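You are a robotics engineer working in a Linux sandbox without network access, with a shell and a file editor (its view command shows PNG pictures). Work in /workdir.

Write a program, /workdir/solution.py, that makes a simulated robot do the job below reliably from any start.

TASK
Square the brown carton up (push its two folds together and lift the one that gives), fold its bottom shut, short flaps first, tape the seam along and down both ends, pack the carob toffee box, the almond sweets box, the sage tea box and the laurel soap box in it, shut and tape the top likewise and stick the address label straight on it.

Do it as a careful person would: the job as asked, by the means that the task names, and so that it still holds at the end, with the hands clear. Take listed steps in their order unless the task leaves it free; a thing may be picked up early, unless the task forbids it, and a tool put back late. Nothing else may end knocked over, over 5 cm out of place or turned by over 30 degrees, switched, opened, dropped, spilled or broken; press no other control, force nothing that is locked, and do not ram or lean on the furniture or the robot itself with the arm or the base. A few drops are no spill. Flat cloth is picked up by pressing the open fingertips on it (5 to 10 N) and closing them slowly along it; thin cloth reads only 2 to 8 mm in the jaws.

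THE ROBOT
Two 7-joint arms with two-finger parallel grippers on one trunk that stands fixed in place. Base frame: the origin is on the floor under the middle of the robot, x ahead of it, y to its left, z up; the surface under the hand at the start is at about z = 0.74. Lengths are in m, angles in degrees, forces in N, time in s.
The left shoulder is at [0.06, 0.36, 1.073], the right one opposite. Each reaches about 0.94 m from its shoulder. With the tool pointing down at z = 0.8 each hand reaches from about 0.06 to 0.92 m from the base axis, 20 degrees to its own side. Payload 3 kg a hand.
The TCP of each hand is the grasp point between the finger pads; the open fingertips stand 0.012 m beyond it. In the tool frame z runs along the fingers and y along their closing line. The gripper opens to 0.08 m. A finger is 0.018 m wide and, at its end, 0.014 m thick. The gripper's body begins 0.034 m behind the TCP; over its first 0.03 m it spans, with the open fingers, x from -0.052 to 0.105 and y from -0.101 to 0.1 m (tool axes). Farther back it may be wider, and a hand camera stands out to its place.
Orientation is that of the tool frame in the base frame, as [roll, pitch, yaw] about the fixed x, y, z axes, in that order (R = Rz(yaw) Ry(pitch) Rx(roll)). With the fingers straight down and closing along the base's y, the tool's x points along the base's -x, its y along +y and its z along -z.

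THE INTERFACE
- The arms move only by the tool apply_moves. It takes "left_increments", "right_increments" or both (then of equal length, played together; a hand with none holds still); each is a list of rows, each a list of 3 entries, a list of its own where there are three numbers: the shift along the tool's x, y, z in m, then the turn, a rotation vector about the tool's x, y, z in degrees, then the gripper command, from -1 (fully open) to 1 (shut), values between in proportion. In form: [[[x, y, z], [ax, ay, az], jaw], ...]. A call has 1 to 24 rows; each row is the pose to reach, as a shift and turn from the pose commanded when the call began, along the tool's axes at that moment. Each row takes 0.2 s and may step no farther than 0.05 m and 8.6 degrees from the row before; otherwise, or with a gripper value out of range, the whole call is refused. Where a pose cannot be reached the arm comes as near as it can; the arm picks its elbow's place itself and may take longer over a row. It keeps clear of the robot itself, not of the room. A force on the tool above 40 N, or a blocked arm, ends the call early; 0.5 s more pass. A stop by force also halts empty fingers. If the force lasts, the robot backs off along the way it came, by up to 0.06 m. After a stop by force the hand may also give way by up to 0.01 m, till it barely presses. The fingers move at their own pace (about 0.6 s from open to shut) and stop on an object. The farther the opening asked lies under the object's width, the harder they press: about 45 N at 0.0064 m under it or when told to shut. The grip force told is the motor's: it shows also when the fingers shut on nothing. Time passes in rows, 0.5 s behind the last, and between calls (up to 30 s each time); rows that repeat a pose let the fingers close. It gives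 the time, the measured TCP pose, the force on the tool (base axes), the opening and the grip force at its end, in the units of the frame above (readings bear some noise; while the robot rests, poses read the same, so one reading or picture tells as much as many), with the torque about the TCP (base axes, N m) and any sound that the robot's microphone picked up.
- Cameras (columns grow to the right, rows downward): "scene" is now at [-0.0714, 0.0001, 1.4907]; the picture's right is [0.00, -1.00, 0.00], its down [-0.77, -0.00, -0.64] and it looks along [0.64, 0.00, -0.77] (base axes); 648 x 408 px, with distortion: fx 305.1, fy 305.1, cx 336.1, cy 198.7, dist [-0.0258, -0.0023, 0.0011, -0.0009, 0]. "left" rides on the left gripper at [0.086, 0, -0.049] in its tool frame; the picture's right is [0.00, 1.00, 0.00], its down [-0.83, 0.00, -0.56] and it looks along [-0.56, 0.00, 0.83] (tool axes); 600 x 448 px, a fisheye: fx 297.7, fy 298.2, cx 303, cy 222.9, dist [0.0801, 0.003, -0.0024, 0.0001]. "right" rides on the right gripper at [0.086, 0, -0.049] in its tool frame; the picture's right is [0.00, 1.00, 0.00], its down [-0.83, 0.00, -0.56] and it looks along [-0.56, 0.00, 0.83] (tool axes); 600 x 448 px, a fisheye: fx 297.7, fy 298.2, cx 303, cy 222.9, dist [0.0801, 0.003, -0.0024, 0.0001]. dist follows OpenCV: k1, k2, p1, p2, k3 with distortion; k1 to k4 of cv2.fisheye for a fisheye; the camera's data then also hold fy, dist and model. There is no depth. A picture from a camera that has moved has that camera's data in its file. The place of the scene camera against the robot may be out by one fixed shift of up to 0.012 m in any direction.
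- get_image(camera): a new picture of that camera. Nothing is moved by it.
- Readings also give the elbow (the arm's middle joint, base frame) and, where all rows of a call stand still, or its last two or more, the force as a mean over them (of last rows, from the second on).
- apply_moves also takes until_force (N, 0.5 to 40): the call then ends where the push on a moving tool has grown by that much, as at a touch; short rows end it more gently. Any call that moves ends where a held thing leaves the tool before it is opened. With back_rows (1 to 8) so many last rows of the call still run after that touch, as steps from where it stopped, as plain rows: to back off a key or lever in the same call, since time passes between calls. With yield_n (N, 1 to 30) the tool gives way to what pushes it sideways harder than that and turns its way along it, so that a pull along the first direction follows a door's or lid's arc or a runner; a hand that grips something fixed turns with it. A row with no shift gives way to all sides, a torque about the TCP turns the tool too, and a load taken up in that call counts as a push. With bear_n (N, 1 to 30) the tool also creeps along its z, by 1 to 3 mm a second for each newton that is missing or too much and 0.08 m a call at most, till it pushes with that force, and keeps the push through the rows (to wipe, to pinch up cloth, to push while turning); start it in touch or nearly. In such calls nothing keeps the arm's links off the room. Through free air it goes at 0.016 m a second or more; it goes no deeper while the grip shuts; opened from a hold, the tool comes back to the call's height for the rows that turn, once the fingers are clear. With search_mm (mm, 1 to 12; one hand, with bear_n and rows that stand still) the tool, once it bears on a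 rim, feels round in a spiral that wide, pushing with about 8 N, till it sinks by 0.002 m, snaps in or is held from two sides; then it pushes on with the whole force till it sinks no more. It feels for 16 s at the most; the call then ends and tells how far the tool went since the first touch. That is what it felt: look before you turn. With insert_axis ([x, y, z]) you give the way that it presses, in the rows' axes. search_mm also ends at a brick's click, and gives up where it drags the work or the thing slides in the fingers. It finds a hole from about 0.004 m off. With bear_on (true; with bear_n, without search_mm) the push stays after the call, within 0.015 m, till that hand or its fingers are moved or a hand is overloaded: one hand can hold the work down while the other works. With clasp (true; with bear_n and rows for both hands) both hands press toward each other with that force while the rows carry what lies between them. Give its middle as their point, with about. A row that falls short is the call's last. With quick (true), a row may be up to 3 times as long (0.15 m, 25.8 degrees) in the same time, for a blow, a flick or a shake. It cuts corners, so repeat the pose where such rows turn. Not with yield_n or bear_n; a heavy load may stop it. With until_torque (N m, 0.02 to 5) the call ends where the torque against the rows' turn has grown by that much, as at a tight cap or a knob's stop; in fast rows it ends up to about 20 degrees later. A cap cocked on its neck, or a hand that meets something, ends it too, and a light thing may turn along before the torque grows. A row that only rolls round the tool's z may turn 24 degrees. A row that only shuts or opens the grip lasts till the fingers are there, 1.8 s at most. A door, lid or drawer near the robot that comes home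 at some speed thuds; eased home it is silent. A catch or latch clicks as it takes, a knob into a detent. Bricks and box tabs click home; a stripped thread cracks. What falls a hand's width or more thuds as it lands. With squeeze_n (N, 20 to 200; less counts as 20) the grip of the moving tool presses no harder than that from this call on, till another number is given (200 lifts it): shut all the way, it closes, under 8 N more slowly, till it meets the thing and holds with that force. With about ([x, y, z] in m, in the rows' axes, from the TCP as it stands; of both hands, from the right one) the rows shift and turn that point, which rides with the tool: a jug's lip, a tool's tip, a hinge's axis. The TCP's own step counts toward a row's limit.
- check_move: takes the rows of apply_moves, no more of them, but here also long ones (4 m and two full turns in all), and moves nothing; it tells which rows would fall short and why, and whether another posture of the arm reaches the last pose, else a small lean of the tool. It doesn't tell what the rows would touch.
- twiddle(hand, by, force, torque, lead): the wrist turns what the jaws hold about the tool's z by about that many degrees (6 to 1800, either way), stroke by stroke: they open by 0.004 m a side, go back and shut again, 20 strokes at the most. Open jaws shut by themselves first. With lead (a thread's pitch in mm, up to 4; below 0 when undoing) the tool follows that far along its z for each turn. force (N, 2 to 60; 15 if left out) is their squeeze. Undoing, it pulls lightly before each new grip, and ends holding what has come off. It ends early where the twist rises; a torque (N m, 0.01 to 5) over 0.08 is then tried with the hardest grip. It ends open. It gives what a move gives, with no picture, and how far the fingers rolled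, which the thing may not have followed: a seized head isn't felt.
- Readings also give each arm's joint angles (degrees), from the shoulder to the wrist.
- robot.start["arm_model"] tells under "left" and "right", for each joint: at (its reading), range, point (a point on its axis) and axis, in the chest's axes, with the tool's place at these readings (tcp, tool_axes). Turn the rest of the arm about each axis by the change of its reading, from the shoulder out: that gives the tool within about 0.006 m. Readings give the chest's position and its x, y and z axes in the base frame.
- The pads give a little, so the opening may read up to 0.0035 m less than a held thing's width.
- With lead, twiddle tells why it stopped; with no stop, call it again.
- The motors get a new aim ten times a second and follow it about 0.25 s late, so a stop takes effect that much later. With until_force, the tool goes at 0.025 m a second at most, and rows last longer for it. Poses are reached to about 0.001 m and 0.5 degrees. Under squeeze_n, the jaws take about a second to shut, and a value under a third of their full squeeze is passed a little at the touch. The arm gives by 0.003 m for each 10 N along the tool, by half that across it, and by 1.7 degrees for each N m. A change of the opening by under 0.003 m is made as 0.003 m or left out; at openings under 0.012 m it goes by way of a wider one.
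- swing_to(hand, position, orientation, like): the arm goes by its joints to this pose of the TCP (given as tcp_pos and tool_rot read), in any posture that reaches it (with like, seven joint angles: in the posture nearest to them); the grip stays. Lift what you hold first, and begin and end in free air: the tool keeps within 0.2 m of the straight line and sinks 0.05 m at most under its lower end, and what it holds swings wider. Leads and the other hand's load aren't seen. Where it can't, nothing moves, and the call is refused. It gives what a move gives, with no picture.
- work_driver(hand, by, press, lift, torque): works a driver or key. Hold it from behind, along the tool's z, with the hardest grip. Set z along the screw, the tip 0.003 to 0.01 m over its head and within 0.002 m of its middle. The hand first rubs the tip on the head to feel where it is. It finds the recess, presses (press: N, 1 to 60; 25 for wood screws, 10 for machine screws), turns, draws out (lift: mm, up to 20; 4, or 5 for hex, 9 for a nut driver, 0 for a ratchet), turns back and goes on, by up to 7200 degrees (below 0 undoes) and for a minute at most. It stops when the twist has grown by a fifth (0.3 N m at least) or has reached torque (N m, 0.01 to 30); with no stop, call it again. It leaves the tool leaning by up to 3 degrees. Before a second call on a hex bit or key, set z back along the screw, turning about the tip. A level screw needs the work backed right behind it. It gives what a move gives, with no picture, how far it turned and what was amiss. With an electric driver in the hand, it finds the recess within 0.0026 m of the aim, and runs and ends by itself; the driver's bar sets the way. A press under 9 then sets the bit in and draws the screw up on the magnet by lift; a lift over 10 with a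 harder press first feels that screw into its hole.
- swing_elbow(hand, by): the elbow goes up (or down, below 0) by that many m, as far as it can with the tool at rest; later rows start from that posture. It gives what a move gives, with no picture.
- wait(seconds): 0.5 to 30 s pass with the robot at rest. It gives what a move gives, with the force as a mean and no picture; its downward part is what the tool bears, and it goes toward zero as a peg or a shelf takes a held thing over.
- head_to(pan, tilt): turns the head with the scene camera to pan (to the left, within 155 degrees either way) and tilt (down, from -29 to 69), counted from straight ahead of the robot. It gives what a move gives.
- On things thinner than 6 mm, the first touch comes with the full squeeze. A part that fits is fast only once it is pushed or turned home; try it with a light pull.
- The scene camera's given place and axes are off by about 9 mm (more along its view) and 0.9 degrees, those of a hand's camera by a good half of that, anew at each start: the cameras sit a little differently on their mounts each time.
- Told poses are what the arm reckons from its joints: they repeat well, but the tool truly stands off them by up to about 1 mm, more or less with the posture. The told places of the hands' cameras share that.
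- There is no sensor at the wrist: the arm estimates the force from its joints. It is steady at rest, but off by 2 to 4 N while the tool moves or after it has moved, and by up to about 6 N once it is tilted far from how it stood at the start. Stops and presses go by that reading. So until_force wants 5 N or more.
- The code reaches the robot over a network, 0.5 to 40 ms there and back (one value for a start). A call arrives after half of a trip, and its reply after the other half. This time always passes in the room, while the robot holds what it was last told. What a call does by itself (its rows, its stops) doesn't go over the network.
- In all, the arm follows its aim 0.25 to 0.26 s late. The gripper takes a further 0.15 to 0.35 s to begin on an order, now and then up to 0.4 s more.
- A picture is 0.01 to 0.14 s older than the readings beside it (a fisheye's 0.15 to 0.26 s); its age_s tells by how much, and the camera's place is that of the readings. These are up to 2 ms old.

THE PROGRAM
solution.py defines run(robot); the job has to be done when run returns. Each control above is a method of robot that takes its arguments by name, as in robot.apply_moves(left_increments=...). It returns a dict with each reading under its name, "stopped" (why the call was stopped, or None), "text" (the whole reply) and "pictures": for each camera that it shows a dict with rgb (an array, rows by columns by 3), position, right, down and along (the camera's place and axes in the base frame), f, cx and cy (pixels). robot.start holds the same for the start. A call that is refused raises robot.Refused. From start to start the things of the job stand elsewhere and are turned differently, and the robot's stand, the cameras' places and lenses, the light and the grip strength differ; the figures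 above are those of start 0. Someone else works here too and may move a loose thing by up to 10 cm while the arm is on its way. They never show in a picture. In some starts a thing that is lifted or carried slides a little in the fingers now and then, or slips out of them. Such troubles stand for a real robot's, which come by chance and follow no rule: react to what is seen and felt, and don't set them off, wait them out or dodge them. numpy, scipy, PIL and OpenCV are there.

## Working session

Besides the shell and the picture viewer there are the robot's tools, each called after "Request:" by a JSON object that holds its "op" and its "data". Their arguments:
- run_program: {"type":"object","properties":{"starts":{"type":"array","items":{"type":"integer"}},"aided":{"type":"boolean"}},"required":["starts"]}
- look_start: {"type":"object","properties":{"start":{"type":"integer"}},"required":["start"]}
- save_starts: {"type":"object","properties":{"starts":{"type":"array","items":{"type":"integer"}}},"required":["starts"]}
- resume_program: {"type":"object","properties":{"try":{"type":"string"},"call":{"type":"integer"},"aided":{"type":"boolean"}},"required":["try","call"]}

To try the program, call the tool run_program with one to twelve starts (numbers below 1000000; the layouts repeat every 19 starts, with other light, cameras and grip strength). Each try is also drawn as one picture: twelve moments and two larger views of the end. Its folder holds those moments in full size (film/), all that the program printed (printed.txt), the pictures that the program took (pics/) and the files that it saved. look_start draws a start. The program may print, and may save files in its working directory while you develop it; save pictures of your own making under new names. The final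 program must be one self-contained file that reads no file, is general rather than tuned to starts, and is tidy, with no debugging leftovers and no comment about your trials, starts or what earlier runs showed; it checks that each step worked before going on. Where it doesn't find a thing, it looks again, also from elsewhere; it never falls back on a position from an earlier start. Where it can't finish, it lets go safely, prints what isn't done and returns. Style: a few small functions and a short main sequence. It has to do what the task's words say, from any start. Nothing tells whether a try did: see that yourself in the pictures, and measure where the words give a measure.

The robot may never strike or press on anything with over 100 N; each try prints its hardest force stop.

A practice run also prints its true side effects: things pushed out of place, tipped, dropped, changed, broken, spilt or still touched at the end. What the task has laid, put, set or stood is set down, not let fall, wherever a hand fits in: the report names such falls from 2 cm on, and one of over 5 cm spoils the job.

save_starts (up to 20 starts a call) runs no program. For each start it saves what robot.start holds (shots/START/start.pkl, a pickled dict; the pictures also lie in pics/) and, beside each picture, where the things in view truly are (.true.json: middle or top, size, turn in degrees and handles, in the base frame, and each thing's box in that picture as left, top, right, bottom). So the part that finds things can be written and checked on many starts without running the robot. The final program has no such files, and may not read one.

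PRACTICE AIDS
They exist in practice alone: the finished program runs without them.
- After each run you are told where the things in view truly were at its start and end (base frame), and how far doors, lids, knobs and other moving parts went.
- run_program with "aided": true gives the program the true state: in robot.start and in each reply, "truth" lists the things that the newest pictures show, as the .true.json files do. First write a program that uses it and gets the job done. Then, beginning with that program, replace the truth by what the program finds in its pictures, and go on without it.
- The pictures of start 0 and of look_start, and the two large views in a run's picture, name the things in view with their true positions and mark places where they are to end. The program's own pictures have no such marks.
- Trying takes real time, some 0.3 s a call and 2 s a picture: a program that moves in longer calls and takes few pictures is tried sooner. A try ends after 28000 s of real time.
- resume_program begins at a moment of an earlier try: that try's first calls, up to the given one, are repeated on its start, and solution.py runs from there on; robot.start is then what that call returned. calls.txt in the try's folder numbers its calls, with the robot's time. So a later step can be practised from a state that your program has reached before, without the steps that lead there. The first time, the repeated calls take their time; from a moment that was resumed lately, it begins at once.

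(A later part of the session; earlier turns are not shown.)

```bash
cd /workdir; cat src/sight.py; cat tmp/lib.py; cat src/devrun.py; cat exp/e20.py
```

```text
BOXES = {"sage tea box": (0.07, 0.048, 0.04), "almond sweets box": (0.08, 0.052, 0.036),
         "carob toffee box": (0.08, 0.05, 0.032), "laurel soap box": (0.075, 0.05, 0.03)}
LABEL_HEIGHT, GUN_HEIGHT = 0.815, 0.769
GRID = np.stack(np.meshgrid(np.arange(0.1, 1.2, 0.005), np.arange(-1.0, 0.8, 0.005), [TABLE], indexing="ij"), -1)[:, :, 0]


def white_patches(view, z, length, width, slack):
    """Poses of the white patches of about a size, the best match first."""
    white = (view.light > 0.2) & (view.mask("table") == 0)
    found = [(max(abs(a / length - 1), abs(b / width - 1)), T) for T, a, b in view.blobs(white.astype(np.uint8), z)]
    return [T for off, T in sorted(found, key=lambda patch: patch[0]) if off < slack]


def find_box(view, name, slack=0.16, floor=TABLE):
    """The middle of a box's top, known by the white oval on it and the colour around that."""
    length, width, height = BOXES[name]
    ring = [[r * length * np.cos(a), r * width * np.sin(a), 0] for r in (0.48, 0.55, 0.62, 0.7) for a in np.arange(0, 6.28, 0.2)]
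    for T in white_patches(view, floor + height, 0.89 * length, 0.76 * width, slack):
        votes = {other: view.sample(view.mask(other), placed(T, ring)).sum() for other in BOXES}
        if max(votes, key=votes.get) == name and votes[name] > 6:
            return T


def find_label(view, slack=0.12):
    """The middle of the label on its feeder, x toward the feeder's back."""
    for T in white_patches(view, LABEL_HEIGHT, 0.132, 0.088, slack):
        behind, before = (np.median(view.sample(view.light, placed(T, [[s * 0.068, y, 0] for y in (-0.02, 0, 0.02)]))) for s in (1, -1))
        if min(behind, before) < -0.3:
            return T if T[0, 0] > 0 else T @ level(0, 0, 0, 180)


def find_gun(view):
    """The tape gun lying on its side, known by its round red hub and its red handle."""
    red = view.mask("red")
    for hub, a, b in view.blobs(red, GUN_HEIGHT + 0.026):
        if 0.058 < b <= a < 0.082:
            points = view.at_height(view.rays(np.argwhere(cv2.erode(red, np.ones((2, 2))))[:, ::-1] - 0.5), GUN_HEIGHT + 0.005) - hub[:3, 3]
            points = points[np.abs(np.hypot(*points.T[:2]) - 0.13) < 0.06, :2]
            if len(points) > 30:
                middle = np.median(points, 0)
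                yaw = bearing(-middle) - np.degrees(np.arcsin(0.026 / np.linalg.norm(middle)))
                return level(*hub[:2, 3], GUN_HEIGHT, yaw) @ pose([-0.037, -0.009, 0])


def find_grip(view, tool):
    """The hand's pose on the tape gun, which may have slid; the wider its red handle looks, the nearer it is to the hand's camera."""
    r, g, b = view.rgb.transpose(2, 0, 1)
    parts = cv2.connectedComponents(((r > 1.45 * np.maximum(g, b)) & (g < 1.3 * b + 4)).astype(np.uint8))[1]
    handle = parts == max(1, parts[200, 303])
    rows = [row for row in range(60, 260, 8) if handle[row].sum() > 30 and parts[200, 303]]
    if len(rows) > 12:
        eye = GRIP @ np.linalg.inv(tool) @ view.pose
        one, other = (view.rays([[np.flatnonzero(handle[row])[end], row] for row in rows]) @ eye[:3, :3].T for end in (0, -1))
        points = eye[:3, 3] + (one + other) * 0.011 / np.abs(other - one)[:, 1:2] - GRIP[:3, 3]
        slope, height = np.polyfit(points[:, 0], points[:, 2], 1)
        return turned(hovering(GRIP, 0.008 - height), GRIP[:3, 3], Y, np.degrees(np.arctan(slope)))


def patches(mask, grain):
    """Outlines in the base frame of the patches of a mask over the grid, without specks up to a size in cells."""
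    mask = cv2.morphologyEx(cv2.morphologyEx(mask, cv2.MORPH_CLOSE, np.ones((3, 3))), cv2.MORPH_OPEN, np.ones((grain, grain)))
    rims = cv2.findContours(mask, cv2.RETR_EXTERNAL, cv2.CHAIN_APPROX_SIMPLE)[0]
    return [GRID[rim[:, 0, 1], rim[:, 0, 0], :2].astype(np.float32) for rim in rims]


def find_table(view):
    """The outline of the table's top."""
    green = [rim for rim in patches(view.sample(view.mask("table"), GRID), 15) if cv2.contourArea(rim) > 0.02]
    return cv2.convexHull(np.vstack(green)) if green else None


def inside(table, point):
    return cv2.pointPolygonTest(table, (float(point[0]), float(point[1])), True)


def find_leaflet(view, table):
    """The middle of the leaflet's foot: the near edge of the large pale patch that stands on the table."""
    pale = view.sample(view.mask("grey") & (view.light > -0.1), GRID)
    pale[pale > 0] = [inside(table, point) > 0.04 for point in GRID[pale > 0]]
    hulls = [cv2.convexHull(rim) for rim in patches(pale, 1)]
    hull = max(hulls, key=cv2.contourArea, default=np.zeros((1, 1, 2), np.float32))
    corners = cv2.approxPolyDP(hull, 0.012, True)[:, 0]
    ends = max(zip(corners, np.roll(corners, 1, 0)), key=lambda ends: ends[1][1] - ends[0][1])
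    if ends[1][1] - ends[0][1] > 0.2:
        return level(*np.mean(ends, 0), TABLE, bearing(ends[1] - ends[0]) - 90)


def fit_carton(views, shape, guess, spread):
    """Values of a shape that match the carton's outline in the views, and the share of the outline that they explain."""
    def misses(values, edges):
        solids = shape(*values)
        return [silhouette_misses(solids, view.pose, rays) for view, rays in zip(views, edges)]

    around = [view.card[np.hypot(*(view.at_height(view.card, TABLE + 0.05)[:, :2] - guess[:2]).T) < 0.33] for view in views]
    gates = [30 / np.linalg.norm(view.pose[:3, 3] - [*guess[:2], TABLE]) for view in views]
    near = [rays[miss < gate] for rays, miss, gate in zip(around, misses(guess, around), gates)]
    values = fit(lambda values: np.concatenate(misses(values, near)), np.array(guess, float), np.array(spread, float))
    left = np.concatenate(misses(values, around))
    return values, np.sum(np.abs(left) < 2) / max(len(left), 100)


def find_flat(views):
    """The middle of the flat carton's lowest wall, x toward the fold that gives; the slots between the flaps tell which that is."""
    card = np.max([view.sample(view.mask("card"), GRID + 0.01 * Z) for view in views], 0)
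    for rim in sorted((r for r in patches(card, 13) if 0.04 < cv2.contourArea(r) < 0.12), key=lambda r: abs(cv2.contourArea(r) - 0.083)):
        middle, sides, yaw = cv2.minAreaRect(rim)
        slots = [[[0.05 + x, y, 0.012] for x in np.arange(-0.008, 0.009, 0.002)] for y in (-0.1, -0.08, -0.06, 0.06, 0.08, 0.1)]
        options = []
        for yaw in yaw + 90 * (sides[0] < sides[1]) + np.array([0, 180]):
            values, share = fit_carton(views, lambda *v: lying(*v, 2), [*placed(level(*middle, 0, yaw), -0.075 * X)[:2], yaw], [0.05, 0.05, 10])
            F = level(*values[:2], TABLE, values[2])
            options.append((sum(np.ptp(view.sample(view.light, placed(F, slots)), axis=1).sum() for view in views), share, F))
        _, share, F = max(options, key=lambda option: option[0])
        if share > 0.5:
            return F


FINDERS = {"label": find_label, "tape gun": find_gun, **{name: partial(find_box, name=name) for name in BOXES}}


def camera_mounts(views, places):
    """How the cameras really sit on their mounts, from the white patches that they see from many sides."""
    names = ["label", *BOXES]
    seen = [(view, k, FINDERS[name](view, slack=0.09)) for view in views for k, name in enumerate(names)]
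    seen = [(view, k, unit(placed(np.linalg.inv(view.pose), T[:3, 3]))) for view, k, T in seen if T is not None]

    def mounts(values):
        return dict(zip(CAMERAS, map(nudge, values[:18].reshape(3, 6))))

    def misses(values):
        mount, points = mounts(values), np.column_stack([values[18:].reshape(-1, 2), [places[name][2, 3] for name in names]])
        return 1500 * np.concatenate([unit(placed(np.linalg.inv(view.told @ mount[view.camera]), points[k])) - ray for view, k, ray in seen])

    if min(sum(view.camera == camera for view, _, _ in seen) for camera in CAMERAS) < 3:
        raise Failed("the cameras see too little to be set against each other")
    spread = np.r_[np.repeat([0.004, 0.008, 0.004, 0.008, 0.01, 0.012], 3), [0.05] * 10]
    return mounts(fit(misses, np.r_[np.zeros(18), np.ravel([places[name][:2, 3] for name in names])], spread, (30, 3, 1)))
import json,glob,pickle,sys,os
exec(open('/workdir/src/motion.py').read()); exec(open('/workdir/src/reach.py').read()); exec(open('/workdir/src/camera.py').read()); exec(open('/workdir/src/arms.py').read())
np.set_printoptions(precision=4,suppress=True,linewidth=180)
def shot(png):
    d=json.load(open(png[:-4]+'.json')); d['rgb']=cv2.imread(png)[:,:,::-1].copy(); return d
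def view(png): return View(shot(png),png[:-4].split('_')[-1])
def ortho(v,o,ex,ey,xr,yr,res=.0005,grid=.02):
    xs=np.arange(xr[0],xr[1],res); ys=np.arange(yr[1],yr[0],-res)
    P=np.asarray(o)+xs[None,:,None]*np.asarray(ex)+ys[:,None,None]*np.asarray(ey)
    im=cv2.remap(v.rgb,v.pixels(P),None,cv2.INTER_LINEAR).astype(np.uint8)[:,:,::-1].copy()
    if grid:
        ov=im.copy()
        for g in np.arange(np.ceil(xr[0]/grid),xr[1]/grid):
            c=int(round((g*grid-xr[0])/res)); cv2.line(ov,(c,0),(c,im.shape[0]),(255,255,0),1); cv2.putText(im,'%d'%round(g*grid*1000),(c+2,10),0,.35,(0,255,255),1);cv2.putText(ov,'%d'%round(g*grid*1000),(c+2,10),0,.35,(0,255,255),1)
        for g in np.arange(np.ceil(yr[0]/grid),yr[1]/grid):
            c=int(round((yr[1]-g*grid)/res)); cv2.line(ov,(0,c),(im.shape[1],c),(255,255,0),1); cv2.putText(im,'%d'%round(g*grid*1000),(2,c-2),0,.35,(0,255,255),1);cv2.putText(ov,'%d'%round(g*grid*1000),(2,c-2),0,.35,(0,255,255),1)
        im=cv2.addWeighted(im,.75,ov,.25,0)
    return im
def lastrun(): return sorted(glob.glob('/workdir/runs/*'))[-1]
def runpics(d=None,pat=''): return [f for f in sorted(glob.glob((d or lastrun())+'/pics/*'+pat+'.png')) if '/000_' not in f]
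exec(open('/workdir/src/strokes.py').read())

S0=pickle.load(open('/workdir/shots/2/start.pkl','rb'))
class Dry:
    def __init__(s): s.start=S0
    def wait(s,**k): return dict(S0)
def dry(ql=None,qr=None):
    a=Arms(Dry())
    for h,q in (('left',ql),('right',qr)):
        if q is not None:
            a.reading[h+'_joint angles']=list(q); p,R=a.links[h].forward(np.array(q,float)[None])[:2]; a.aimed[h]=pose(p[0],R[0])
    return a
def leaflet(x,y,yaw=0): return (pose([x,y,.74],turn(Z,yaw))@pose([.068,0,.133],turn(Y,27)),np.array([.003,.21,.15]))
def from_run(run,n):
    log=pickle.load(open(glob.glob('/workdir/runs/%03d_*'%run)[0]+'/log.pkl','rb')); o=[l for l in log if l[0]<=n and 't' in l[2]][-1][2]
    return dry(o['left_joint angles'],o['right_joint angles'])
def trace(a,h,steps,q=None):
    L=a.links[h]; q=(a.joints(h) if q is None else np.array(q,float))[None]
    p,R=L.forward(q)[:2]; last=pose(p[0],R[0])
    for st in steps:
        if h in st:
            t,m=L.follow(q,[last,st[h]],[]); q=t[:,-1]; last=st[h]; print(h,last[:3,3].round(3),q[0].round(),m.round(2))
exec(open('/workdir/src/sight.py').read()); exec(open('/workdir/src/layout.py').read())
def truth(n):
    T={}
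    for c in ('scene','left','right'):
        t=json.load(open(f'/workdir/shots/{n}/pics/000_{c}.true.json')); t=t if isinstance(t,list) else t.get('things',t); T.update({x['name']:x for x in t})
    return T
def err(P,t,off=0,mod=360):
    if P is None: return 'NONE'
    if t is None: return '?%.2f,%.2f,%d'%(*P[:2,3],bearing(P[:,0]))
    return '%d,%d,%d'%(*np.round((P[:2,3]-t['centre'][:2])*1000),round((bearing(P[:,0])-t['yaw']-off+mod/2)%mod-mod/2))
def parts(L,q,path,blocks=()):
    out=[]; k=0
    for k,(A,B) in enumerate(zip(path,path[1:])):
        d,an=gap(A,B); c=int(np.ceil(max(d/.03,an/6)))
        for i in range(c):
            b=q; q,miss=L.toward(q,blend(A,B,(i+1)/c),3); bl=L.balls(q); arm,hand=bl[:,:13],bl[:,13:]
            out.append((k+1,np.column_stack([(np.minimum(q-L.limits[0],L.limits[1]-q)-1)/15,1-miss/.002,clearance(arm,ROOM+list(blocks))/.04,clearance(hand,list(blocks))/.02,apart(arm[:,:5],hand)/.03,2-np.abs(q-b).max(1)/18]),q))
    return out
NM=['j1','j2','j3','j4','j5','j6','j7','miss','room','hand','self','jump']
def why(L,path,blocks=(),count=400):
    q=L.postures(path[0],count)
    if not len(q): return -9,'none'
    o=parts(L,q,path,blocks); M=np.array([x[1] for x in o]); best=M.min((0,2)).argmax(); m=M[:,best]; t,c=np.unravel_index(m.argmin(),m.shape)
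    return max(m.min(),-9),'%s@%d'%(NM[c],o[t][0])
def duo(a,steps,blocks=(),count=300):
    """best joint mark ignoring the approach, with the reason"""
    res={}
    for h,L in a.links.items():
        path=[[s[h] for s in steps if h in s][0]]
        for s in steps: path.append(s.get(h,path[-1]))
        q=L.postures(path[0],count)
        if not len(q): return -9,h[0]+':none'
        tr,m=L.follow(q,path,list(blocks)); k=np.argsort(-m)[:20]
        if m.max()<0: w=why(L,path,blocks,count); return w[0],h[0]+':'+w[1]
        res[h]=(L.balls(tr[k]),m[k],tr[k],path)
    l,r=res['left'],res['right']; D=apart(l[0][:,None],r[0][None]); B=(D.min(-1)+.01)/.04
    M=np.minimum(np.minimum.outer(l[1],r[1]),B); i,j=np.unravel_index(M.argmax(),M.shape)
    if B[i,j]<=M[i,j]:
        t=D[i,j].argmin(); d=np.linalg.norm(l[0][i,t,:,None,:3]-r[0][j,t,None,:,:3],axis=-1)-l[0][i,t,:,None,3]-r[0][j,t,None,:,3]
        return M[i,j],'b@%d:%d-%d'%(t,*np.unravel_index(d.argmin(),d.shape))
    h,k=('left',i) if l[1][i]<r[1][j] else ('right',j)
    o=parts(a.links[h],res[h][2][k,:1],res[h][3],blocks); Mm=np.array([x[1][0] for x in o]); t,c=np.unravel_index(Mm.argmin(),Mm.shape)
    return M[i,j],'%s:%s@%d'%(h[0],NM[c],o[t][0])
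def restore(run,k,call=None):
    st=pickle.load(open(f'/workdir/runs/{run}/state{k:02d}.pkl','rb')); log=pickle.load(open(f'/workdir/runs/{run}/log.pkl','rb'))
    o=[l for l in log if l[0]<=(call or st['call']) and 't' in l[2]][-1][2]
    class D:
        start=st['first']
        def wait(s,**k): return dict(o)
    a=Arms(D()); a.blocks=st['blocks']; return a,st['scene']
def blame(a,steps,touched=('carton',)):
    for name,bl in a.blocks.items():
        if name not in touched:
            c=float(clearance(swept(steps),bl))
            if c<.03: print('  near',name,round(c,3))
    print('  duo',duo(a,steps,blocks_without(a,*touched)))

# ---------------- dev run ----------------
import base64, traceback
def _mm(v): return '[' + ' '.join('%.0f' % (1000 * x) for x in v) + ']'
def _f(T): return '(%.3f,%.3f,%.0f)' % (*T[:2, 3], bearing(T[:, 0]))
def _wrap(cls, name, after):
    old = getattr(cls, name) if isinstance(cls, type) else cls[name]
    def new(*a, **k):
        t0 = time.process_time(); out = old(*a, **k); after(out, time.process_time() - t0, *a, **k); return out
    setattr(cls, name, new) if isinstance(cls, type) else cls.__setitem__(name, new)
SPY = None; LAST = {}
def _note(out, dt, s, name, T):
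    t = SPY.fresh.get({'label': 'address label', 'tape gun': 'red tape gun'}.get(name, name)); e = ''
    if t and name != 'leaflet': e = 'err%s %.1f' % (_mm(T[:2, 3] - t['centre'][:2]), (bearing(T[:, 0]) - t['yaw'] - 90 * (name == 'label') + 90) % 180 - 90)
    print('  note', name[:6], _f(T), e)
def _true_carton(s):
    t = SPY.truth.get('brown carton')
    if not t: return ''
    c = np.array(t['centre']); loc = (c - s.carton[:3, 3]) @ s.carton[:3, :3]
    if s.shape is not lying: loc[1] -= np.sign(loc[1]) * .077
    return 'err%s yaw%.1f tilt%s' % (_mm(loc[:2]), (t['yaw'] - bearing(s.carton[:, 0]) + 90) % 180 - 90, t['tilt']) + ' ' + ' '.join(''.join(w[0] for w in n.split()[:2]) + '%.0f' % v['now'] for n, v in sorted(SPY.truth.items()) if 'now' in v and (abs(v['now']) > 2.5) and n not in ('back wall', 'right wall'))
def _look(out, dt, s, *o): print('  look', [n for n, v in SHAPES.items() if v is s.shape][0], _f(s.carton), np.round(s.angles).astype(int), 'sh%.2f' % LAST['share'], _true_carton(s), '%.0fs' % dt)
def _fit(out, dt, *a): LAST['share'] = out[1]; LAST.setdefault('all', []).append(round(float(out[1]), 2))
def _ready(out, dt, s, *c, **k): print('  ready', out, '/', len(c), LAST.get('plans', [])[-len(c):][out], '%.0fs' % dt); LAST['plans'] = []
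def _plan(out, dt, s, *a, **k): LAST.setdefault('plans', []).append('%.2f %s' % (out[0], ''.join(h[0] + str(min(int(kind), 2)) for h, kind, q in out[1])))
def _enter(out, dt, s, hand, T, kind, q):
    if kind > 1 or not out:
        last = [o for n, name, o in SPY.log if name == 'swing_to']
        print('  enter', hand, out, 'dq', (last[-1][hand + '_joint angles'] - q).round().astype(int) if out else '', q.round().astype(int))
_wrap(Arms, 'poised', lambda out, *a: out or print('  NOT POISED', LAST.get('plans', [])[-1:]))
_wrap(Scene, 'note', _note); _wrap(Scene, 'look', _look); _wrap(globals(), 'fit_carton', _fit); _wrap(Arms, 'ready', _ready); _wrap(Arms, 'plan', _plan); _wrap(Arms, 'enter', _enter)
_wrap(Arms, 'withdraw', lambda *a: print('  WITHDRAW', LAST.get('plans', [])[-8:], LAST.get('all', [])[-3:]))
_wrap(globals(), 'choose_bench', lambda out, dt, *a: print('  bench', _f(out[0]), 'lean %.0f of %.0f' % (out[1], a[-1]), '%.0fs' % dt))
for _n in ('choose_opening',): _wrap(globals(), _n, lambda out, dt, *a, n=_n: print(' ', n, _f(out), '%.0fs' % dt))
_wrap(globals(), 'choose_route', lambda out, dt, *a: print('  route', *map(_f, out), '%.0fs' % dt))
_wrap(globals(), 'camera_mounts', lambda out, dt, *a: print('  mounts', *[_mm(T[:3, 3]) + str(Rotation.from_matrix(T[:3, :3]).as_rotvec(degrees=True).round(1)) for T in out.values()]))
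def _grip(out, dt, view, T):
    t = SPY.fresh.get('red tape gun'); f = lambda c, h: '%s ry%.0f' % (_mm(c), np.degrees(np.arctan2((c - h)[2], (h - c)[0])))
    print('  grip', None if out is None else f(*placed(np.linalg.inv(out), [[0, 0, 0], [-.093, -.017, 0]])), 'true', t and f(*placed(np.linalg.inv(T), [t['centre'], t['handles'][0]])))
_wrap(globals(), 'find_grip', _grip)
_wrap(Strip, 'push', lambda out, dt, s, n: print('  push %.1f' % out, _mm(placed(np.linalg.inv(s.C), s.roller())), 'C', _mm(s.C[:3, 3])))
_wrap(globals(), 'let_go', lambda *a: print('  LET GO done'))
_init = Failed.__init__
def _failed(s, *a):
    _init(s, *a); print('  FAILED', str(a[0])[:150], *['%s:%d' % (f.name, f.lineno) for f in traceback.extract_stack()[:-1] if f.name not in ('new', 'check') and f.filename.endswith('solution.py')][-5:], LAST.get('plans', [])[-4:], LAST.get('all', [])[-4:]); TROUBLES.append(str(a[0])[:60])
Failed.__init__ = _failed; TROUBLES = []
SHAPES = {'lying': lying, 'bottom': BOTTOM_UP, 'top': TOP_UP, 'end': on_end}
def _state(scene, k):
    a = scene.arms
    d = {n: v for n, v in scene.__dict__.items() if n not in ('arms', 'shape', 'states')}
    return dict(k=k, scene=d, shape=[n for n, v in SHAPES.items() if v is scene.shape], blocks=a.blocks, opening=a.opening, aimed=a.aimed, first={n: SPY.first[n] for n in ('arm_model', 'chest position', 'chest axes')})
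def run(robot):
    global SPY
    SPY = spy = Spy(robot); first = 0; state = pickle.loads(base64.b64decode(RESUME)) if RESUME else None
    if state: spy.first = state['first']
    spy.start = spy.first; arms = Arms(spy); scene = Scene(arms); result = 'DONE'
    if state:
        scene.__dict__.update(state['scene']); scene.shape = SHAPES[state['shape'][0]]; arms.blocks, arms.opening, first = state['blocks'], state['opening'], state['k']; scene.states = [(scene.shape, scene.angles)]; scene.hold(scene.held, scene.holder, scene.grip)
    try:
        for k, step in list(enumerate(STEPS))[first:STOP]:
            print('STEP', k, step.__name__, 'call', spy.n, 't', arms.reading['t']); pickle.dump(dict(_state(scene, k), call=spy.n), open('state%02d.pkl' % k, 'wb'))
            result = 'in ' + step.__name__; insist(step, scene); result = 'DONE'
        if STOP: pickle.dump(dict(_state(scene, STOP), call=spy.n), open('state%02d.pkl' % STOP, 'wb'))
        arms.withdraw()
    except Exception as e:
        print(*['%s:%d' % (f.name, f.lineno) for f in traceback.extract_tb(e.__traceback__) if f.name != 'new']); print(LAST.get('plans', [])[-8:], LAST.get('all', [])[-5:]); result += ' ' + repr(e)
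        for c in CAMERAS: spy.get_image(camera=c)
    spy.save(); print('END', spy.n, result); builtins.print(result[:100], TROUBLES)
def clasp(centre,heading,lean,half):
    F=pose(centre,turn(Z,heading))
    return {h:F@turned(leaning(np.eye(4),[SIDE[h]*half,0,0],SIDE[h]*X,35,(-.009,0)),np.zeros(3),X,lean) for h in HANDS}
def roll(a,c0,h0,l0,c1,h1,l1,half,lift=.05):
    top=max(c0[2],c1[2])+lift
    up=lambda c,z:np.r_[c[:2],z]
    way=[clasp(up(c0,c0[2]+.17),h0,l0*.5,half+.06),clasp(up(c0,c0[2]+.03),h0,l0,half+.04),clasp(c0,h0,l0,half+.02),clasp(c0,h0,l0,half-.003)]
    for k in np.linspace(0,1,7): way.append(clasp(up(c0+k*(c1-c0),top),h0+k*(h1-h0),l0+k*(l1-l0),half-.003))
    way+=[clasp(c1+.015*Z,h1,l1,half-.003),clasp(c1,h1,l1,half-.003),clasp(c1,h1,l1,half+.02),clasp(up(c1,c1[2]+.17),h1,l1*.5,half+.06)]
    a.ready(way,['carton'])
    a.play(way[1:2],step=.04); a.play(way[2:3],step=.01); a.play(way[3:4],step=.004); a.play(way[4:-3],swivel=6); a.play(way[-3:-2],step=.004); a.play(way[-2:-1],step=.006); a.play(way[-1:],step=.04)
def main(r):
    a=Arms(r); r.verbose=1
    C=pose([.432,-.1275,.907],turn(Z,230)); start4(a,C,0)
    a.opening.update(left=.05,right=.05)
    roll(a,np.array([.432,-.1275,.8615]),-40,70,np.array([.47,-.1,.845]),-40,-20,.079)
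    a.picture('scene'); a.picture('left'); r.show('wall')
    C=pose([.47,-.1,.833],turn(Z,230)); start4(a,C,.12)
    roll(a,np.array([.47,-.1,.844]),-40,60,np.array([.47,-.1,.7925]),-40,-30,.079,.04)
    a.picture('scene'); r.show('wall','top flap')
    a.opening.update(left=.012,right=.012); start4(a,C,.08)
    sp=together(splaying,C)
    a.ready(sp[-1:]+sp,['carton']); a.play(sp[:1],step=.04); a.play(sp[1:]); a.picture('scene'); r.show('wall','top flap')
```

```bash
cd /workdir; cat src/layout.py; cat src/arms.py
```

```text
def at_level(F, z):
    return hovering(F, z - F[2, 3])


def blocks_of(name, T):
    """Blocks (pose and half sizes) that wrap a thing."""
    if name in BOXES:
        parts = [([0, 0, -BOXES[name][2] / 2], np.array(BOXES[name]) / 2)]
    elif name == "label":
        parts = [([0.026, 0, -0.0375], [0.06, 0.06, 0.0375]), ([0, 0, 0], [0.057, 0.038, 0.001])]
    elif name == "tape gun":
        parts = [([0.037, 0.009, 0], [0.05, 0.05, 0.029]), ([0.115, -0.035, 0], [0.04, 0.027, 0.029]), ([-0.08, -0.017, 0], [0.06, 0.012, 0.018])]
    else:
        return [(T @ pose([0.068, 0, 0.133], turn(Y, 27)), np.array([0.003, 0.21, 0.15]))]
    return [(T @ pose(middle), np.array(half)) for middle, half in parts]


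def block_around(F, solids):
    corners = placed(np.linalg.inv(F), solids.reshape(-1, 3))
    return F @ pose((corners.max(0) + corners.min(0)) / 2), np.ptp(corners, axis=0) / 2


def thinned(balls):
    return balls[np.unique(np.round(balls / 0.015), axis=0, return_index=True)[1]]


def swept(steps, load=HAND_BALLS):
    """Balls that wrap the hands and wrists all along a course; the load is the right hand's."""
    balls = []
    for hand in HANDS:
        path = [step[hand] for step in steps if hand in step]
        poses = np.array([T for A, B in zip(path[:1] + path, path) for T in leg(A, B, 1 + int(gap(A, B)[0] / 0.02))]).reshape(-1, 4, 4)
        balls.append(carried(np.vstack([WRIST_BALLS, load if hand == "right" else HAND_BALLS]), poses[:, :3, 3], poses[:, :3, :3]).reshape(-1, 4))
    return thinned(np.vstack(balls))


def crust(shapes):
    """Small balls all over the panels of some shapes of the carton."""
    solids = np.concatenate(shapes)
    shares = np.stack(np.meshgrid(np.linspace(0, 1, 9), [0.5], np.linspace(0, 1, 4)), -1).reshape(-1, 3)
    points = (solids[:, :1] + shares @ (solids[:, [4, 2, 1]] - solids[:, :1])).reshape(-1, 3)
    return thinned(np.column_stack([points, np.full(len(points), 0.004)]))


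def moved(balls, F):
    return np.column_stack([placed(F, balls[:, :3]), balls[:, 3]])


def standing_up(F, square=80):
    middle = F @ pose(0.075 * np.cos(np.radians(square)) * X)
    return [both(rolling_over, at_level(middle, 0.819), at_level(F, ON_FLAPS + 0.002), 0.104, lean) for lean in (20, 10, 35)]


def tipping(W, quarter):
    """Courses for the first or second quarter of turning the carton over; for the second it is held nearer its open end."""
    start, end = [([0, 0, ON_FLAPS], [0, 0, ON_END + 0.001]), ([0.022, 0, ON_END], [0, 0, ON_BOTTOM + 0.024])][quarter]
    A, B = (at_level(W, 0) @ level(*place, 90) for place in (start, end))
    return [joined(rolling_over("left", A, B, 0.079, lean), rolling_over("right", A, B, 0.079, 35 + 11 * quarter, 40)) for lean in (72, 60)]


def opening_courses(F, W):
    return [opening(F), overbending(F, 24), standing_up(F)[0], both(carrying, at_level(F, BOTTOM_RIM), at_level(W, BOTTOM_RIM))]


def closing_courses(W):
    rims = [at_level(W, z) for z in (BOTTOM_RIM, TOP_RIM)]
    return [tipping(W, 0)[0], tipping(W, 1)[0]] + [steps for C in rims for steps in (both(splaying, C), both(short_folding, C, 0.014), long_folding(C))] + [both(creasing, rims[0])]


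def taping_courses(W, lean):
    return [sum(taping(at_level(W, z), lean).values(), []) for z in (BOTTOM_RIM, TOP_RIM)]


def opening_zone():
    """The room that hands and carton take up while it is squared up and stood on end, about its lowest wall."""
    F = level(0, 0, TABLE, 0)
    shapes = [lying(0, 0, 0, a) for a in range(2, 135, 12)] + [panels(pose(0.88 * Z, turn(X, a)), 90) for a in range(0, 91, 15)]
    return np.vstack([crust(shapes + [panels(pose(ON_FLAPS * Z), 90)]), swept(sum(opening_courses(F, F)[:3], []))])


def closing_zone():
    """The room that hands and carton take up while it is shut, turned over and packed, about its middle."""
    W = level(0, 0, TABLE, 0)
    shapes = [panels(pose(z * Z), 90, (a, 0, a, 0), lower) for z, lower in ((ON_FLAPS, 0), (ON_BOTTOM, 90)) for a in (-100, -50)]
    shapes += [panels(pose(z * Z, turn(Y, a)), 90, (90,) * 4) for z, a in [(0.89, a) for a in range(0, -181, -15)] + [(ON_END, -90)]]
    return np.vstack([crust(shapes), *map(swept, closing_courses(W))])


def taping_zone(lean):
    return np.vstack([swept(steps, gun_balls()) for steps in taping_courses(level(0, 0, TABLE, 0), lean)])


def flat_zone(route):
    """The room that the flat carton takes up along a route."""
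    poses = route[:1] + [F for A, B in zip(route, route[1:]) for F in leg(A, B, 6)]
    rim = np.array([[x, y, 0.008, 0.004] for x in np.linspace(-0.1, 0.25, 15) for y in np.linspace(-0.12, 0.12, 11) if abs(y) > 0.11 or abs(x - 0.075) > 0.17])
    return np.array([moved(rim, F) for F in poses])


def room_for(zone, F, blocks):
    """The least distance between some blocks and a zone that is given about a frame on the table."""
    back = np.linalg.inv(at_level(F, 0))
    return float(clearance(zone, [(back @ place, half) for place, half in blocks]))


def footing(table, F, length, width):
    """How far the corners of a rectangle about a frame are inside the table's edge."""
    return min(inside(table, p) for p in placed(F, (CORNERS[::2] - 0.5) * [length, width, 0]))


def first_workable(options, worth, works, what):
    """The best of some options that passes a costly test."""
    ranked = sorted(((worth(option), k) for k, option in enumerate(options)), reverse=True)
    for value, k in ranked[:40]:
        if works(options[k]):
            return options[k]
    raise Failed(f"there is no room to {what}")


def reachable(arms, courses, load=HAND_BALLS):
    """Whether the arms could follow all of some courses once the boxes are out of the way."""
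    before, arms.links["right"].load = arms.links["right"].load, load
    able = all(arms.plan(steps, ("carton", *BOXES), 0.1)[0] > 0 for steps in courses)
    arms.links["right"].load = before
    return able


def fixtures(arms):
    return blocks_without(arms, "carton", *BOXES)


def blocks_without(arms, *names):
    return [block for name, blocks in arms.blocks.items() if name not in names for block in blocks]


def choose_bench(arms, table, places, wanted):
    """Where on the table the carton is shut, packed and labelled, and how much of the wanted lean the tape gun can have there."""
    zone, fixed = closing_zone(), fixtures(arms)
    zones = {lean: taping_zone(lean) for lean in np.linspace(wanted, 0, 1 + int(np.ceil(-wanted / 11)))}
    visits = [swept(peeling("left", places["label"], 1)), swept(taking_gun(places["tape gun"]))]

    def worth(option):
        W, lean, room = option
        x, y = W[:2, 3]
        awkward = 0.1 * abs(x - 0.46) + 0.3 * max(0, 0.4 - x) + 0.03 * abs(y + 0.17) + 0.3 * max(0, abs(y + 0.17) - 0.08)
        return min(room, room_for(zones[lean], W, fixed)) - awkward - 4e-4 * abs(bearing(W[:, 0]) + 145 + 280 * (x - 0.46)) - 0.001 * lean

    def room_at(W):
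        carton = [(hovering(W, 0.06), np.array([LONG, WIDE, 0.06]))]
        return min(0.03, room_for(zone, W, fixed), footing(table, W, 0.2, 0.15) + 0.01, *(clearance(balls, carton) for balls in visits))

    def works(option):
        return reachable(arms, closing_courses(option[0])) and reachable(arms, taping_courses(*option[:2]), gun_balls())

    benches = [level(x, y, TABLE, 211 - 280 * (x - 0.46) + askew) for x in np.arange(0.36, 0.53, 0.02) for y in np.arange(-0.3, 0, 0.02) for askew in (-6, 0, 6, 12)]
    options = [(W, lean, room) for W, room in zip(benches, map(room_at, benches)) for lean in zones]
    return first_workable(options, worth, works, "shut the carton")[:2]


def choose_opening(arms, table, flat, bench):
    """Where the carton is squared up: where it lies, if that will do."""
    zone, fixed = opening_zone(), fixtures(arms)

    def worth(F):
        x, y = F[:2, 3]
        cramped = 0.1 * max(0, 0.46 - x) + 0.3 * max(0, 0.41 - x) + 0.2 * max(0, y + 0.1) + 3e-4 * abs(bearing(F[:, 0]) + 85)
        room = min(0.018, room_for(zone, F, fixed), footing(table, F, 0.2, 0.15) + 0.01)
        return room - cramped - 0.02 * gap(F, bench)[0] - 0.02 * gap(F, flat)[0] + 0.004 * (F is flat)

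    options = [flat] + [level(x, y, TABLE, yaw) for x in np.arange(0.36, 0.57, 0.02) for y in np.arange(-0.34, 0, 0.015) for yaw in (-78, -85, -92)]
    return first_workable(options, worth, lambda F: reachable(arms, opening_courses(F, bench)), "square the carton up")


def drags(F, G):
    return [both(dragging, F, G, askew) for askew in (0, 25, -25)]


def choose_route(arms, table, flat, goal):
    """The poses through which the flat carton is dragged to a goal."""
    fixed = fixtures(arms)

    def through(*stops):
        return [flat] + [F for A, B in zip(stops, stops[1:]) for F in leg(A, B, 1 + int(gap(A, B)[1] / 65))]

    def worth(route):
        room = np.minimum(clearance(flat_zone(route), fixed), 0.02)
        borne = min(0.1, *(inside(table, placed(F, 0.075 * X)) for F in route[1:]))
        return room[2:].min() + room.mean() + borne - sum(0.004 + 0.03 * gap(A, B)[0] for A, B in zip(route, route[1:]))

    def works(route):
        return all(any(reachable(arms, [steps]) for steps in drags(F, G)) for F, G in zip(route, route[1:]))

    aside = [(x, y, 0) for x in np.arange(-0.12, 0.13, 0.03) for y in np.arange(-0.12, 0.13, 0.03)]
    vias = [shifted(blend(flat, goal, share), shift) for share in (0, 0.33, 0.67, 1) for shift in aside]
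    return first_workable([through(flat, goal)] + [through(flat, via, goal) for via in vias], worth, works, "drag the carton")


def needed_room(route, bench):
    """Balls over the part of the table that has to be free of boxes."""
    slide = [panels(at_level(F, ON_FLAPS), 90) for F in leg(route[-1], bench, 5)]
    strokes = [swept(steps) for F, G in zip(route, route[1:]) for steps in drags(F, G)]
    balls = np.vstack([moved(opening_zone(), at_level(route[-1], 0)), moved(closing_zone(), at_level(bench, 0)), crust(slide), *strokes, *flat_zone(route)[1:]])
    return balls[balls[:, 2] - balls[:, 3] < TABLE + 0.06]


def parking_spots(arms, table, name, needed, bench):
    """Free places for a box, with room for the fingers around it, the handiest first."""
    others = blocks_without(arms, name)
    spots = [level(x, y, TABLE + BOXES[name][2], 0) for x in np.arange(0.2, 0.8, 0.02) for y in np.arange(-0.1, 0.6, 0.02)]
    spots = [B for B in spots if inside(table, B[:2, 3]) > 0.06 and clearance(needed, blocks_of(name, B)) > 0.03]
    spots = [B for B in spots if clearance(moved(np.array([[0, 0, 0, 0.07], [0, 0.08, 0.07, 0.05], [0, -0.08, 0.07, 0.05]]), B), others) > 0.01]
    return sorted(spots, key=lambda B: gap(B, shifted(bench, 0.4 * Y))[0] + 3 * max(0, 0.37 - np.hypot(*(B[:2, 3] - arms.links["left"].points[1, :2]))))


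def grip_room(others, B):
    """How much room the hand has to take a box from above."""
    return max(float(clearance(swept(grasping("left", G, 0.078)), others)) for G in box_grips(B))


def choose_nudge(arms, table, name, B):
    """The shift that frees a box that stands too near something, and the turns of the hand that fit in there."""
    others = blocks_without(arms, name)
    body = crust([[(CORNERS[:, [0, 2, 1]] - [0.5, 0.5, 1]) * BOXES[name]]])

    def worth(shift):
        passing = min(float(clearance(moved(body, shifted(B, share * shift)), others)) for share in (0.3, 0.6, 1))
        return min(0.02, grip_room(others, shifted(B, shift))) + min(0.01, passing) + min(0.06, inside(table, B[:3, 3] + shift)) - 0.05 * np.linalg.norm(shift)

    shift = max((r * turn(Z, a)[:, 0] for r in (0.03, 0.05, 0.08) for a in range(0, 360, 20)), key=worth)
    return shift, sorted(range(0, 360, 20), key=lambda yaw: -clearance(swept(nudging("left", B, shift, yaw)), others))[:4]


def starts(steps):
    return {h: step[h] for step in steps[::-1] for h in HANDS if h in step}


class Arms:
    """Moves the hands through courses: lists of steps, each with base-frame poses, a pace and jaw openings."""

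    def __init__(self, robot):
        self.robot = robot
        self.reading = robot.wait(seconds=0.5)
        self.aimed = {h: self.at(h) for h in HANDS}
        self.opening = {h: 0.08 for h in HANDS}
        self.links = {h: Linkage(robot.start, h) for h in HANDS}
        self.blocks = {}
        self.heard = ""
        self.top_pace = FAST

    def at(self, hand):
        R = Rotation.from_euler("xyz", self.reading[hand + "_tool_rot"], degrees=True)
        return pose(self.reading[hand + "_tcp_pos"], R.as_matrix())

    def width(self, hand):
        return self.reading[hand + "_gripper_width"]

    def force(self, hand):
        return np.array(self.reading[hand + "_force"])

    def joints(self, hand):
        return np.array(self.reading[hand + "_joint angles"])

    def rows(self, hand, path):
        jaw = float(np.clip(1 - self.opening[hand] / 0.04, -1, 1))
        steps = np.linalg.inv(self.aimed[hand]) @ np.array(path)
        return [[s[:3, 3].tolist(), Rotation.from_matrix(s[:3, :3]).as_rotvec(degrees=True).tolist(), jaw] for s in steps]

    def fill(self, steps, pace):
        """Cuts the legs between steps into rows."""
        paths = {h: [self.aimed[h]] for h in HANDS if any(h in step for step in steps)}
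        for step in steps:
            gaps = [gap(paths[h][-1], step[h]) for h in paths if h in step]
            count = int(np.ceil(max(1e-3, *(max(d / pace, a / min(8, 500 * pace)) for d, a in gaps))))
            for h, path in paths.items():
                path += leg(path[-1], step.get(h, path[-1]), count)
        return {h: path[1:] for h, path in paths.items()}

    def move(self, paths, **given):
        """One call of rows; gives the reason why it did not go through, if any."""
        self.reading = self.robot.apply_moves(**{h + "_increments": self.rows(h, path) for h, path in paths.items()}, **given)
        self.heard += self.reading.get("heard") or ""
        gaps = np.array([gap(self.at(h), path[-1]) for h, path in paths.items()])
        stopped = self.reading["stopped"] or ("fell short" if (gaps > [0.018, 6]).any() else None)
        self.aimed.update({h: self.at(h) for h in HANDS} if stopped else {h: path[-1] for h, path in paths.items()})
        return stopped

    def play(self, steps, **given):
        """Goes through a course, which has to go through."""
        for (pace, jaws), alike in groupby(steps, lambda step: (step["pace"], step["jaws"])):
            self.opening.update(jaws)
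            paths = self.fill(list(alike), min(pace, self.top_pace))
            for first in range(0, len(next(iter(paths.values()))), 24):
                stopped = self.move({h: path[first:first + 24] for h, path in paths.items()}, **given)
                if stopped:
                    raise Failed(f"a move was stopped ({stopped})")

    def settle(self):
        """Waits till the hands, which touch nothing, stand still, and counts on from where they are."""
        self.reading = self.robot.wait(seconds=0.5)
        self.aimed = {h: self.at(h) for h in HANDS}

    def options(self, hand, steps, touched, anew):
        """A hand's best ways into a course."""
        link, given = self.links[hand], [step[hand] for step in steps if hand in step]
        path = [given[0] if given else self.aimed[hand]]
        for step in steps:
            path.append(step.get(hand, path[-1]))
        blocks, passed = ([b for name, some in self.blocks.items() if (name in touched) == which for b in some] for which in (False, True))
        ways, tracks, marks, costs = link.options(self.joints(hand), path[1:], blocks, passed, given and anew)
        keep = np.argsort(costs - np.minimum(marks, 0.6))[:24]
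        return dict(kinds=keep, postures=ways[keep, -4], ways=link.balls(ways[keep]), tracks=link.balls(tracks[keep]),
                    marks=marks[keep] if given else np.ones(1), costs=costs[keep])

    def plan(self, steps, touched=(), margin=0, anew=True):
        """Worth of a course (above 0 if it is safe), and how and in which order the hands get to its start."""
        left, right = (self.options(h, steps, touched, anew) for h in HANDS)
        lw, rw = left["ways"][:, None], right["ways"][None]
        orders = [np.minimum(apart(lw[:, :, 1:], rw[:, :, :1]), apart(lw[:, :, -1:], rw[:, :, 1:])).min(-1),
                  np.minimum(apart(lw[:, :, :1], rw[:, :, 1:]), apart(lw[:, :, 1:], rw[:, :, -1:])).min(-1)]
        between = np.minimum(apart(left["tracks"][:, None], right["tracks"][None]).min(-1) + 0.01, np.max(orders, 0)) / 0.04
        marks = np.minimum(np.minimum.outer(left["marks"], right["marks"]), between) - margin
        worth = np.where(marks > 0, 3 + np.minimum(marks, 0.5) + 0.15 * marks - np.add.outer(left["costs"], right["costs"]), marks)
        i, j = np.unravel_index(worth.argmax(), worth.shape)
        entries = [(h, found["kinds"][k], found["postures"][k]) for h, found, k in zip(HANDS, (left, right), (i, j))]
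        return worth[i, j], entries if orders[0][i, j] >= orders[1][i, j] else entries[::-1]

    def poised(self, steps, touched):
        """Whether the hands are about at the start of a course, in postures that can follow all of it."""
        return all(close(self.aimed[h], T, 0.02, 8) for h, T in starts(steps).items()) and self.plan(steps, touched, -0.16, False)[0] > 0

    def ready(self, *courses, touched=()):
        """Brings the hands to the start of the best of some courses, in postures that can follow all of it; tells which that is."""
        for attempt in range(4):
            plans = [self.plan(steps, touched, -0.05 * attempt) for steps in courses]
            best = int(np.argmax([worth for worth, _ in plans]))
            first = starts(courses[best])
            if plans[best][0] > 0 and all(self.enter(h, first[h], kind, q) for h, kind, q in plans[best][1] if h in first):
                self.settle()
                return best
            self.withdraw(attempt)
        raise Failed("the arms find no way to their next place")

    def enter(self, hand, T, kind, posture):
        """Takes a hand to a pose: straight (kind 0), overhead (1) or by a swing into a posture."""
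        up, over = (self.links[hand].raised(end) for end in (self.aimed[hand], T))
        if kind > 1:
            self.play(way(hand, FAST, up))
            angles = Rotation.from_matrix(over[:3, :3]).as_euler("xyz", degrees=True)
            try:
                self.reading = self.robot.swing_to(hand=hand, position=over[:3, 3].tolist(), orientation=angles.tolist(), like=posture.tolist())
            except self.robot.Refused:
                return False
            self.aimed[hand] = self.at(hand)
        self.play(way(hand, FAST, *([up, over, T] if kind == 1 else [T])))
        return True

    def glide(self, hand, pace, *poses, **given):
        """Moves a hand, which may stop short."""
        path = self.fill(way(hand, pace, *poses), min(pace, self.top_pace))[hand]
        any(self.move({hand: path[first:first + 24]}, **given) for first in range(0, len(path), 24))

    def back_off(self, holding=None):
        """Empty hands open, and hands that are low down go back and up."""
        self.opening.update({h: max(self.opening[h], 0.03) for h in HANDS if h != holding})
        for h in HANDS:
            T = self.aimed[h]
            back = T @ pose(-0.03 * Z * (T[2, 2] < -0.3 and h != holding))
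            self.glide(h, EASY, T, T, T, *([back, hovering(back, 0.08)] if T[2, 3] < 0.97 else []))
        self.settle()

    def withdraw(self, variant=0):
        """Both hands go up and out to their own sides, as far as they can without turning."""
        for h in sorted(HANDS, key=lambda h: -SIDE[h] * self.aimed[h][1, 3]):
            link, here, other = self.links[h], self.aimed[h], other_hand(h)
            up = link.raised(here)
            side = pose([0.52 - 0.05 * (variant % 2), -SIDE[h] * (0.4 - 0.06 * variant), up[2, 3] + 0.02 * variant], up[:3, :3])
            for path in ([up, side], [blend(here, up, 0.4), side], [up, blend(up, side, 0.5)], [up]):
                track, mark = link.follow(self.joints(h)[None], [here] + [T for A, B in zip([here] + path, path) for T in leg(A, B, 4)], [])
                if mark[0] > -0.2 and apart(link.balls(track[0, 2:]), self.links[other].balls(self.joints(other))).min() > 0:
                    self.glide(h, FAST, *path)
                    break
```

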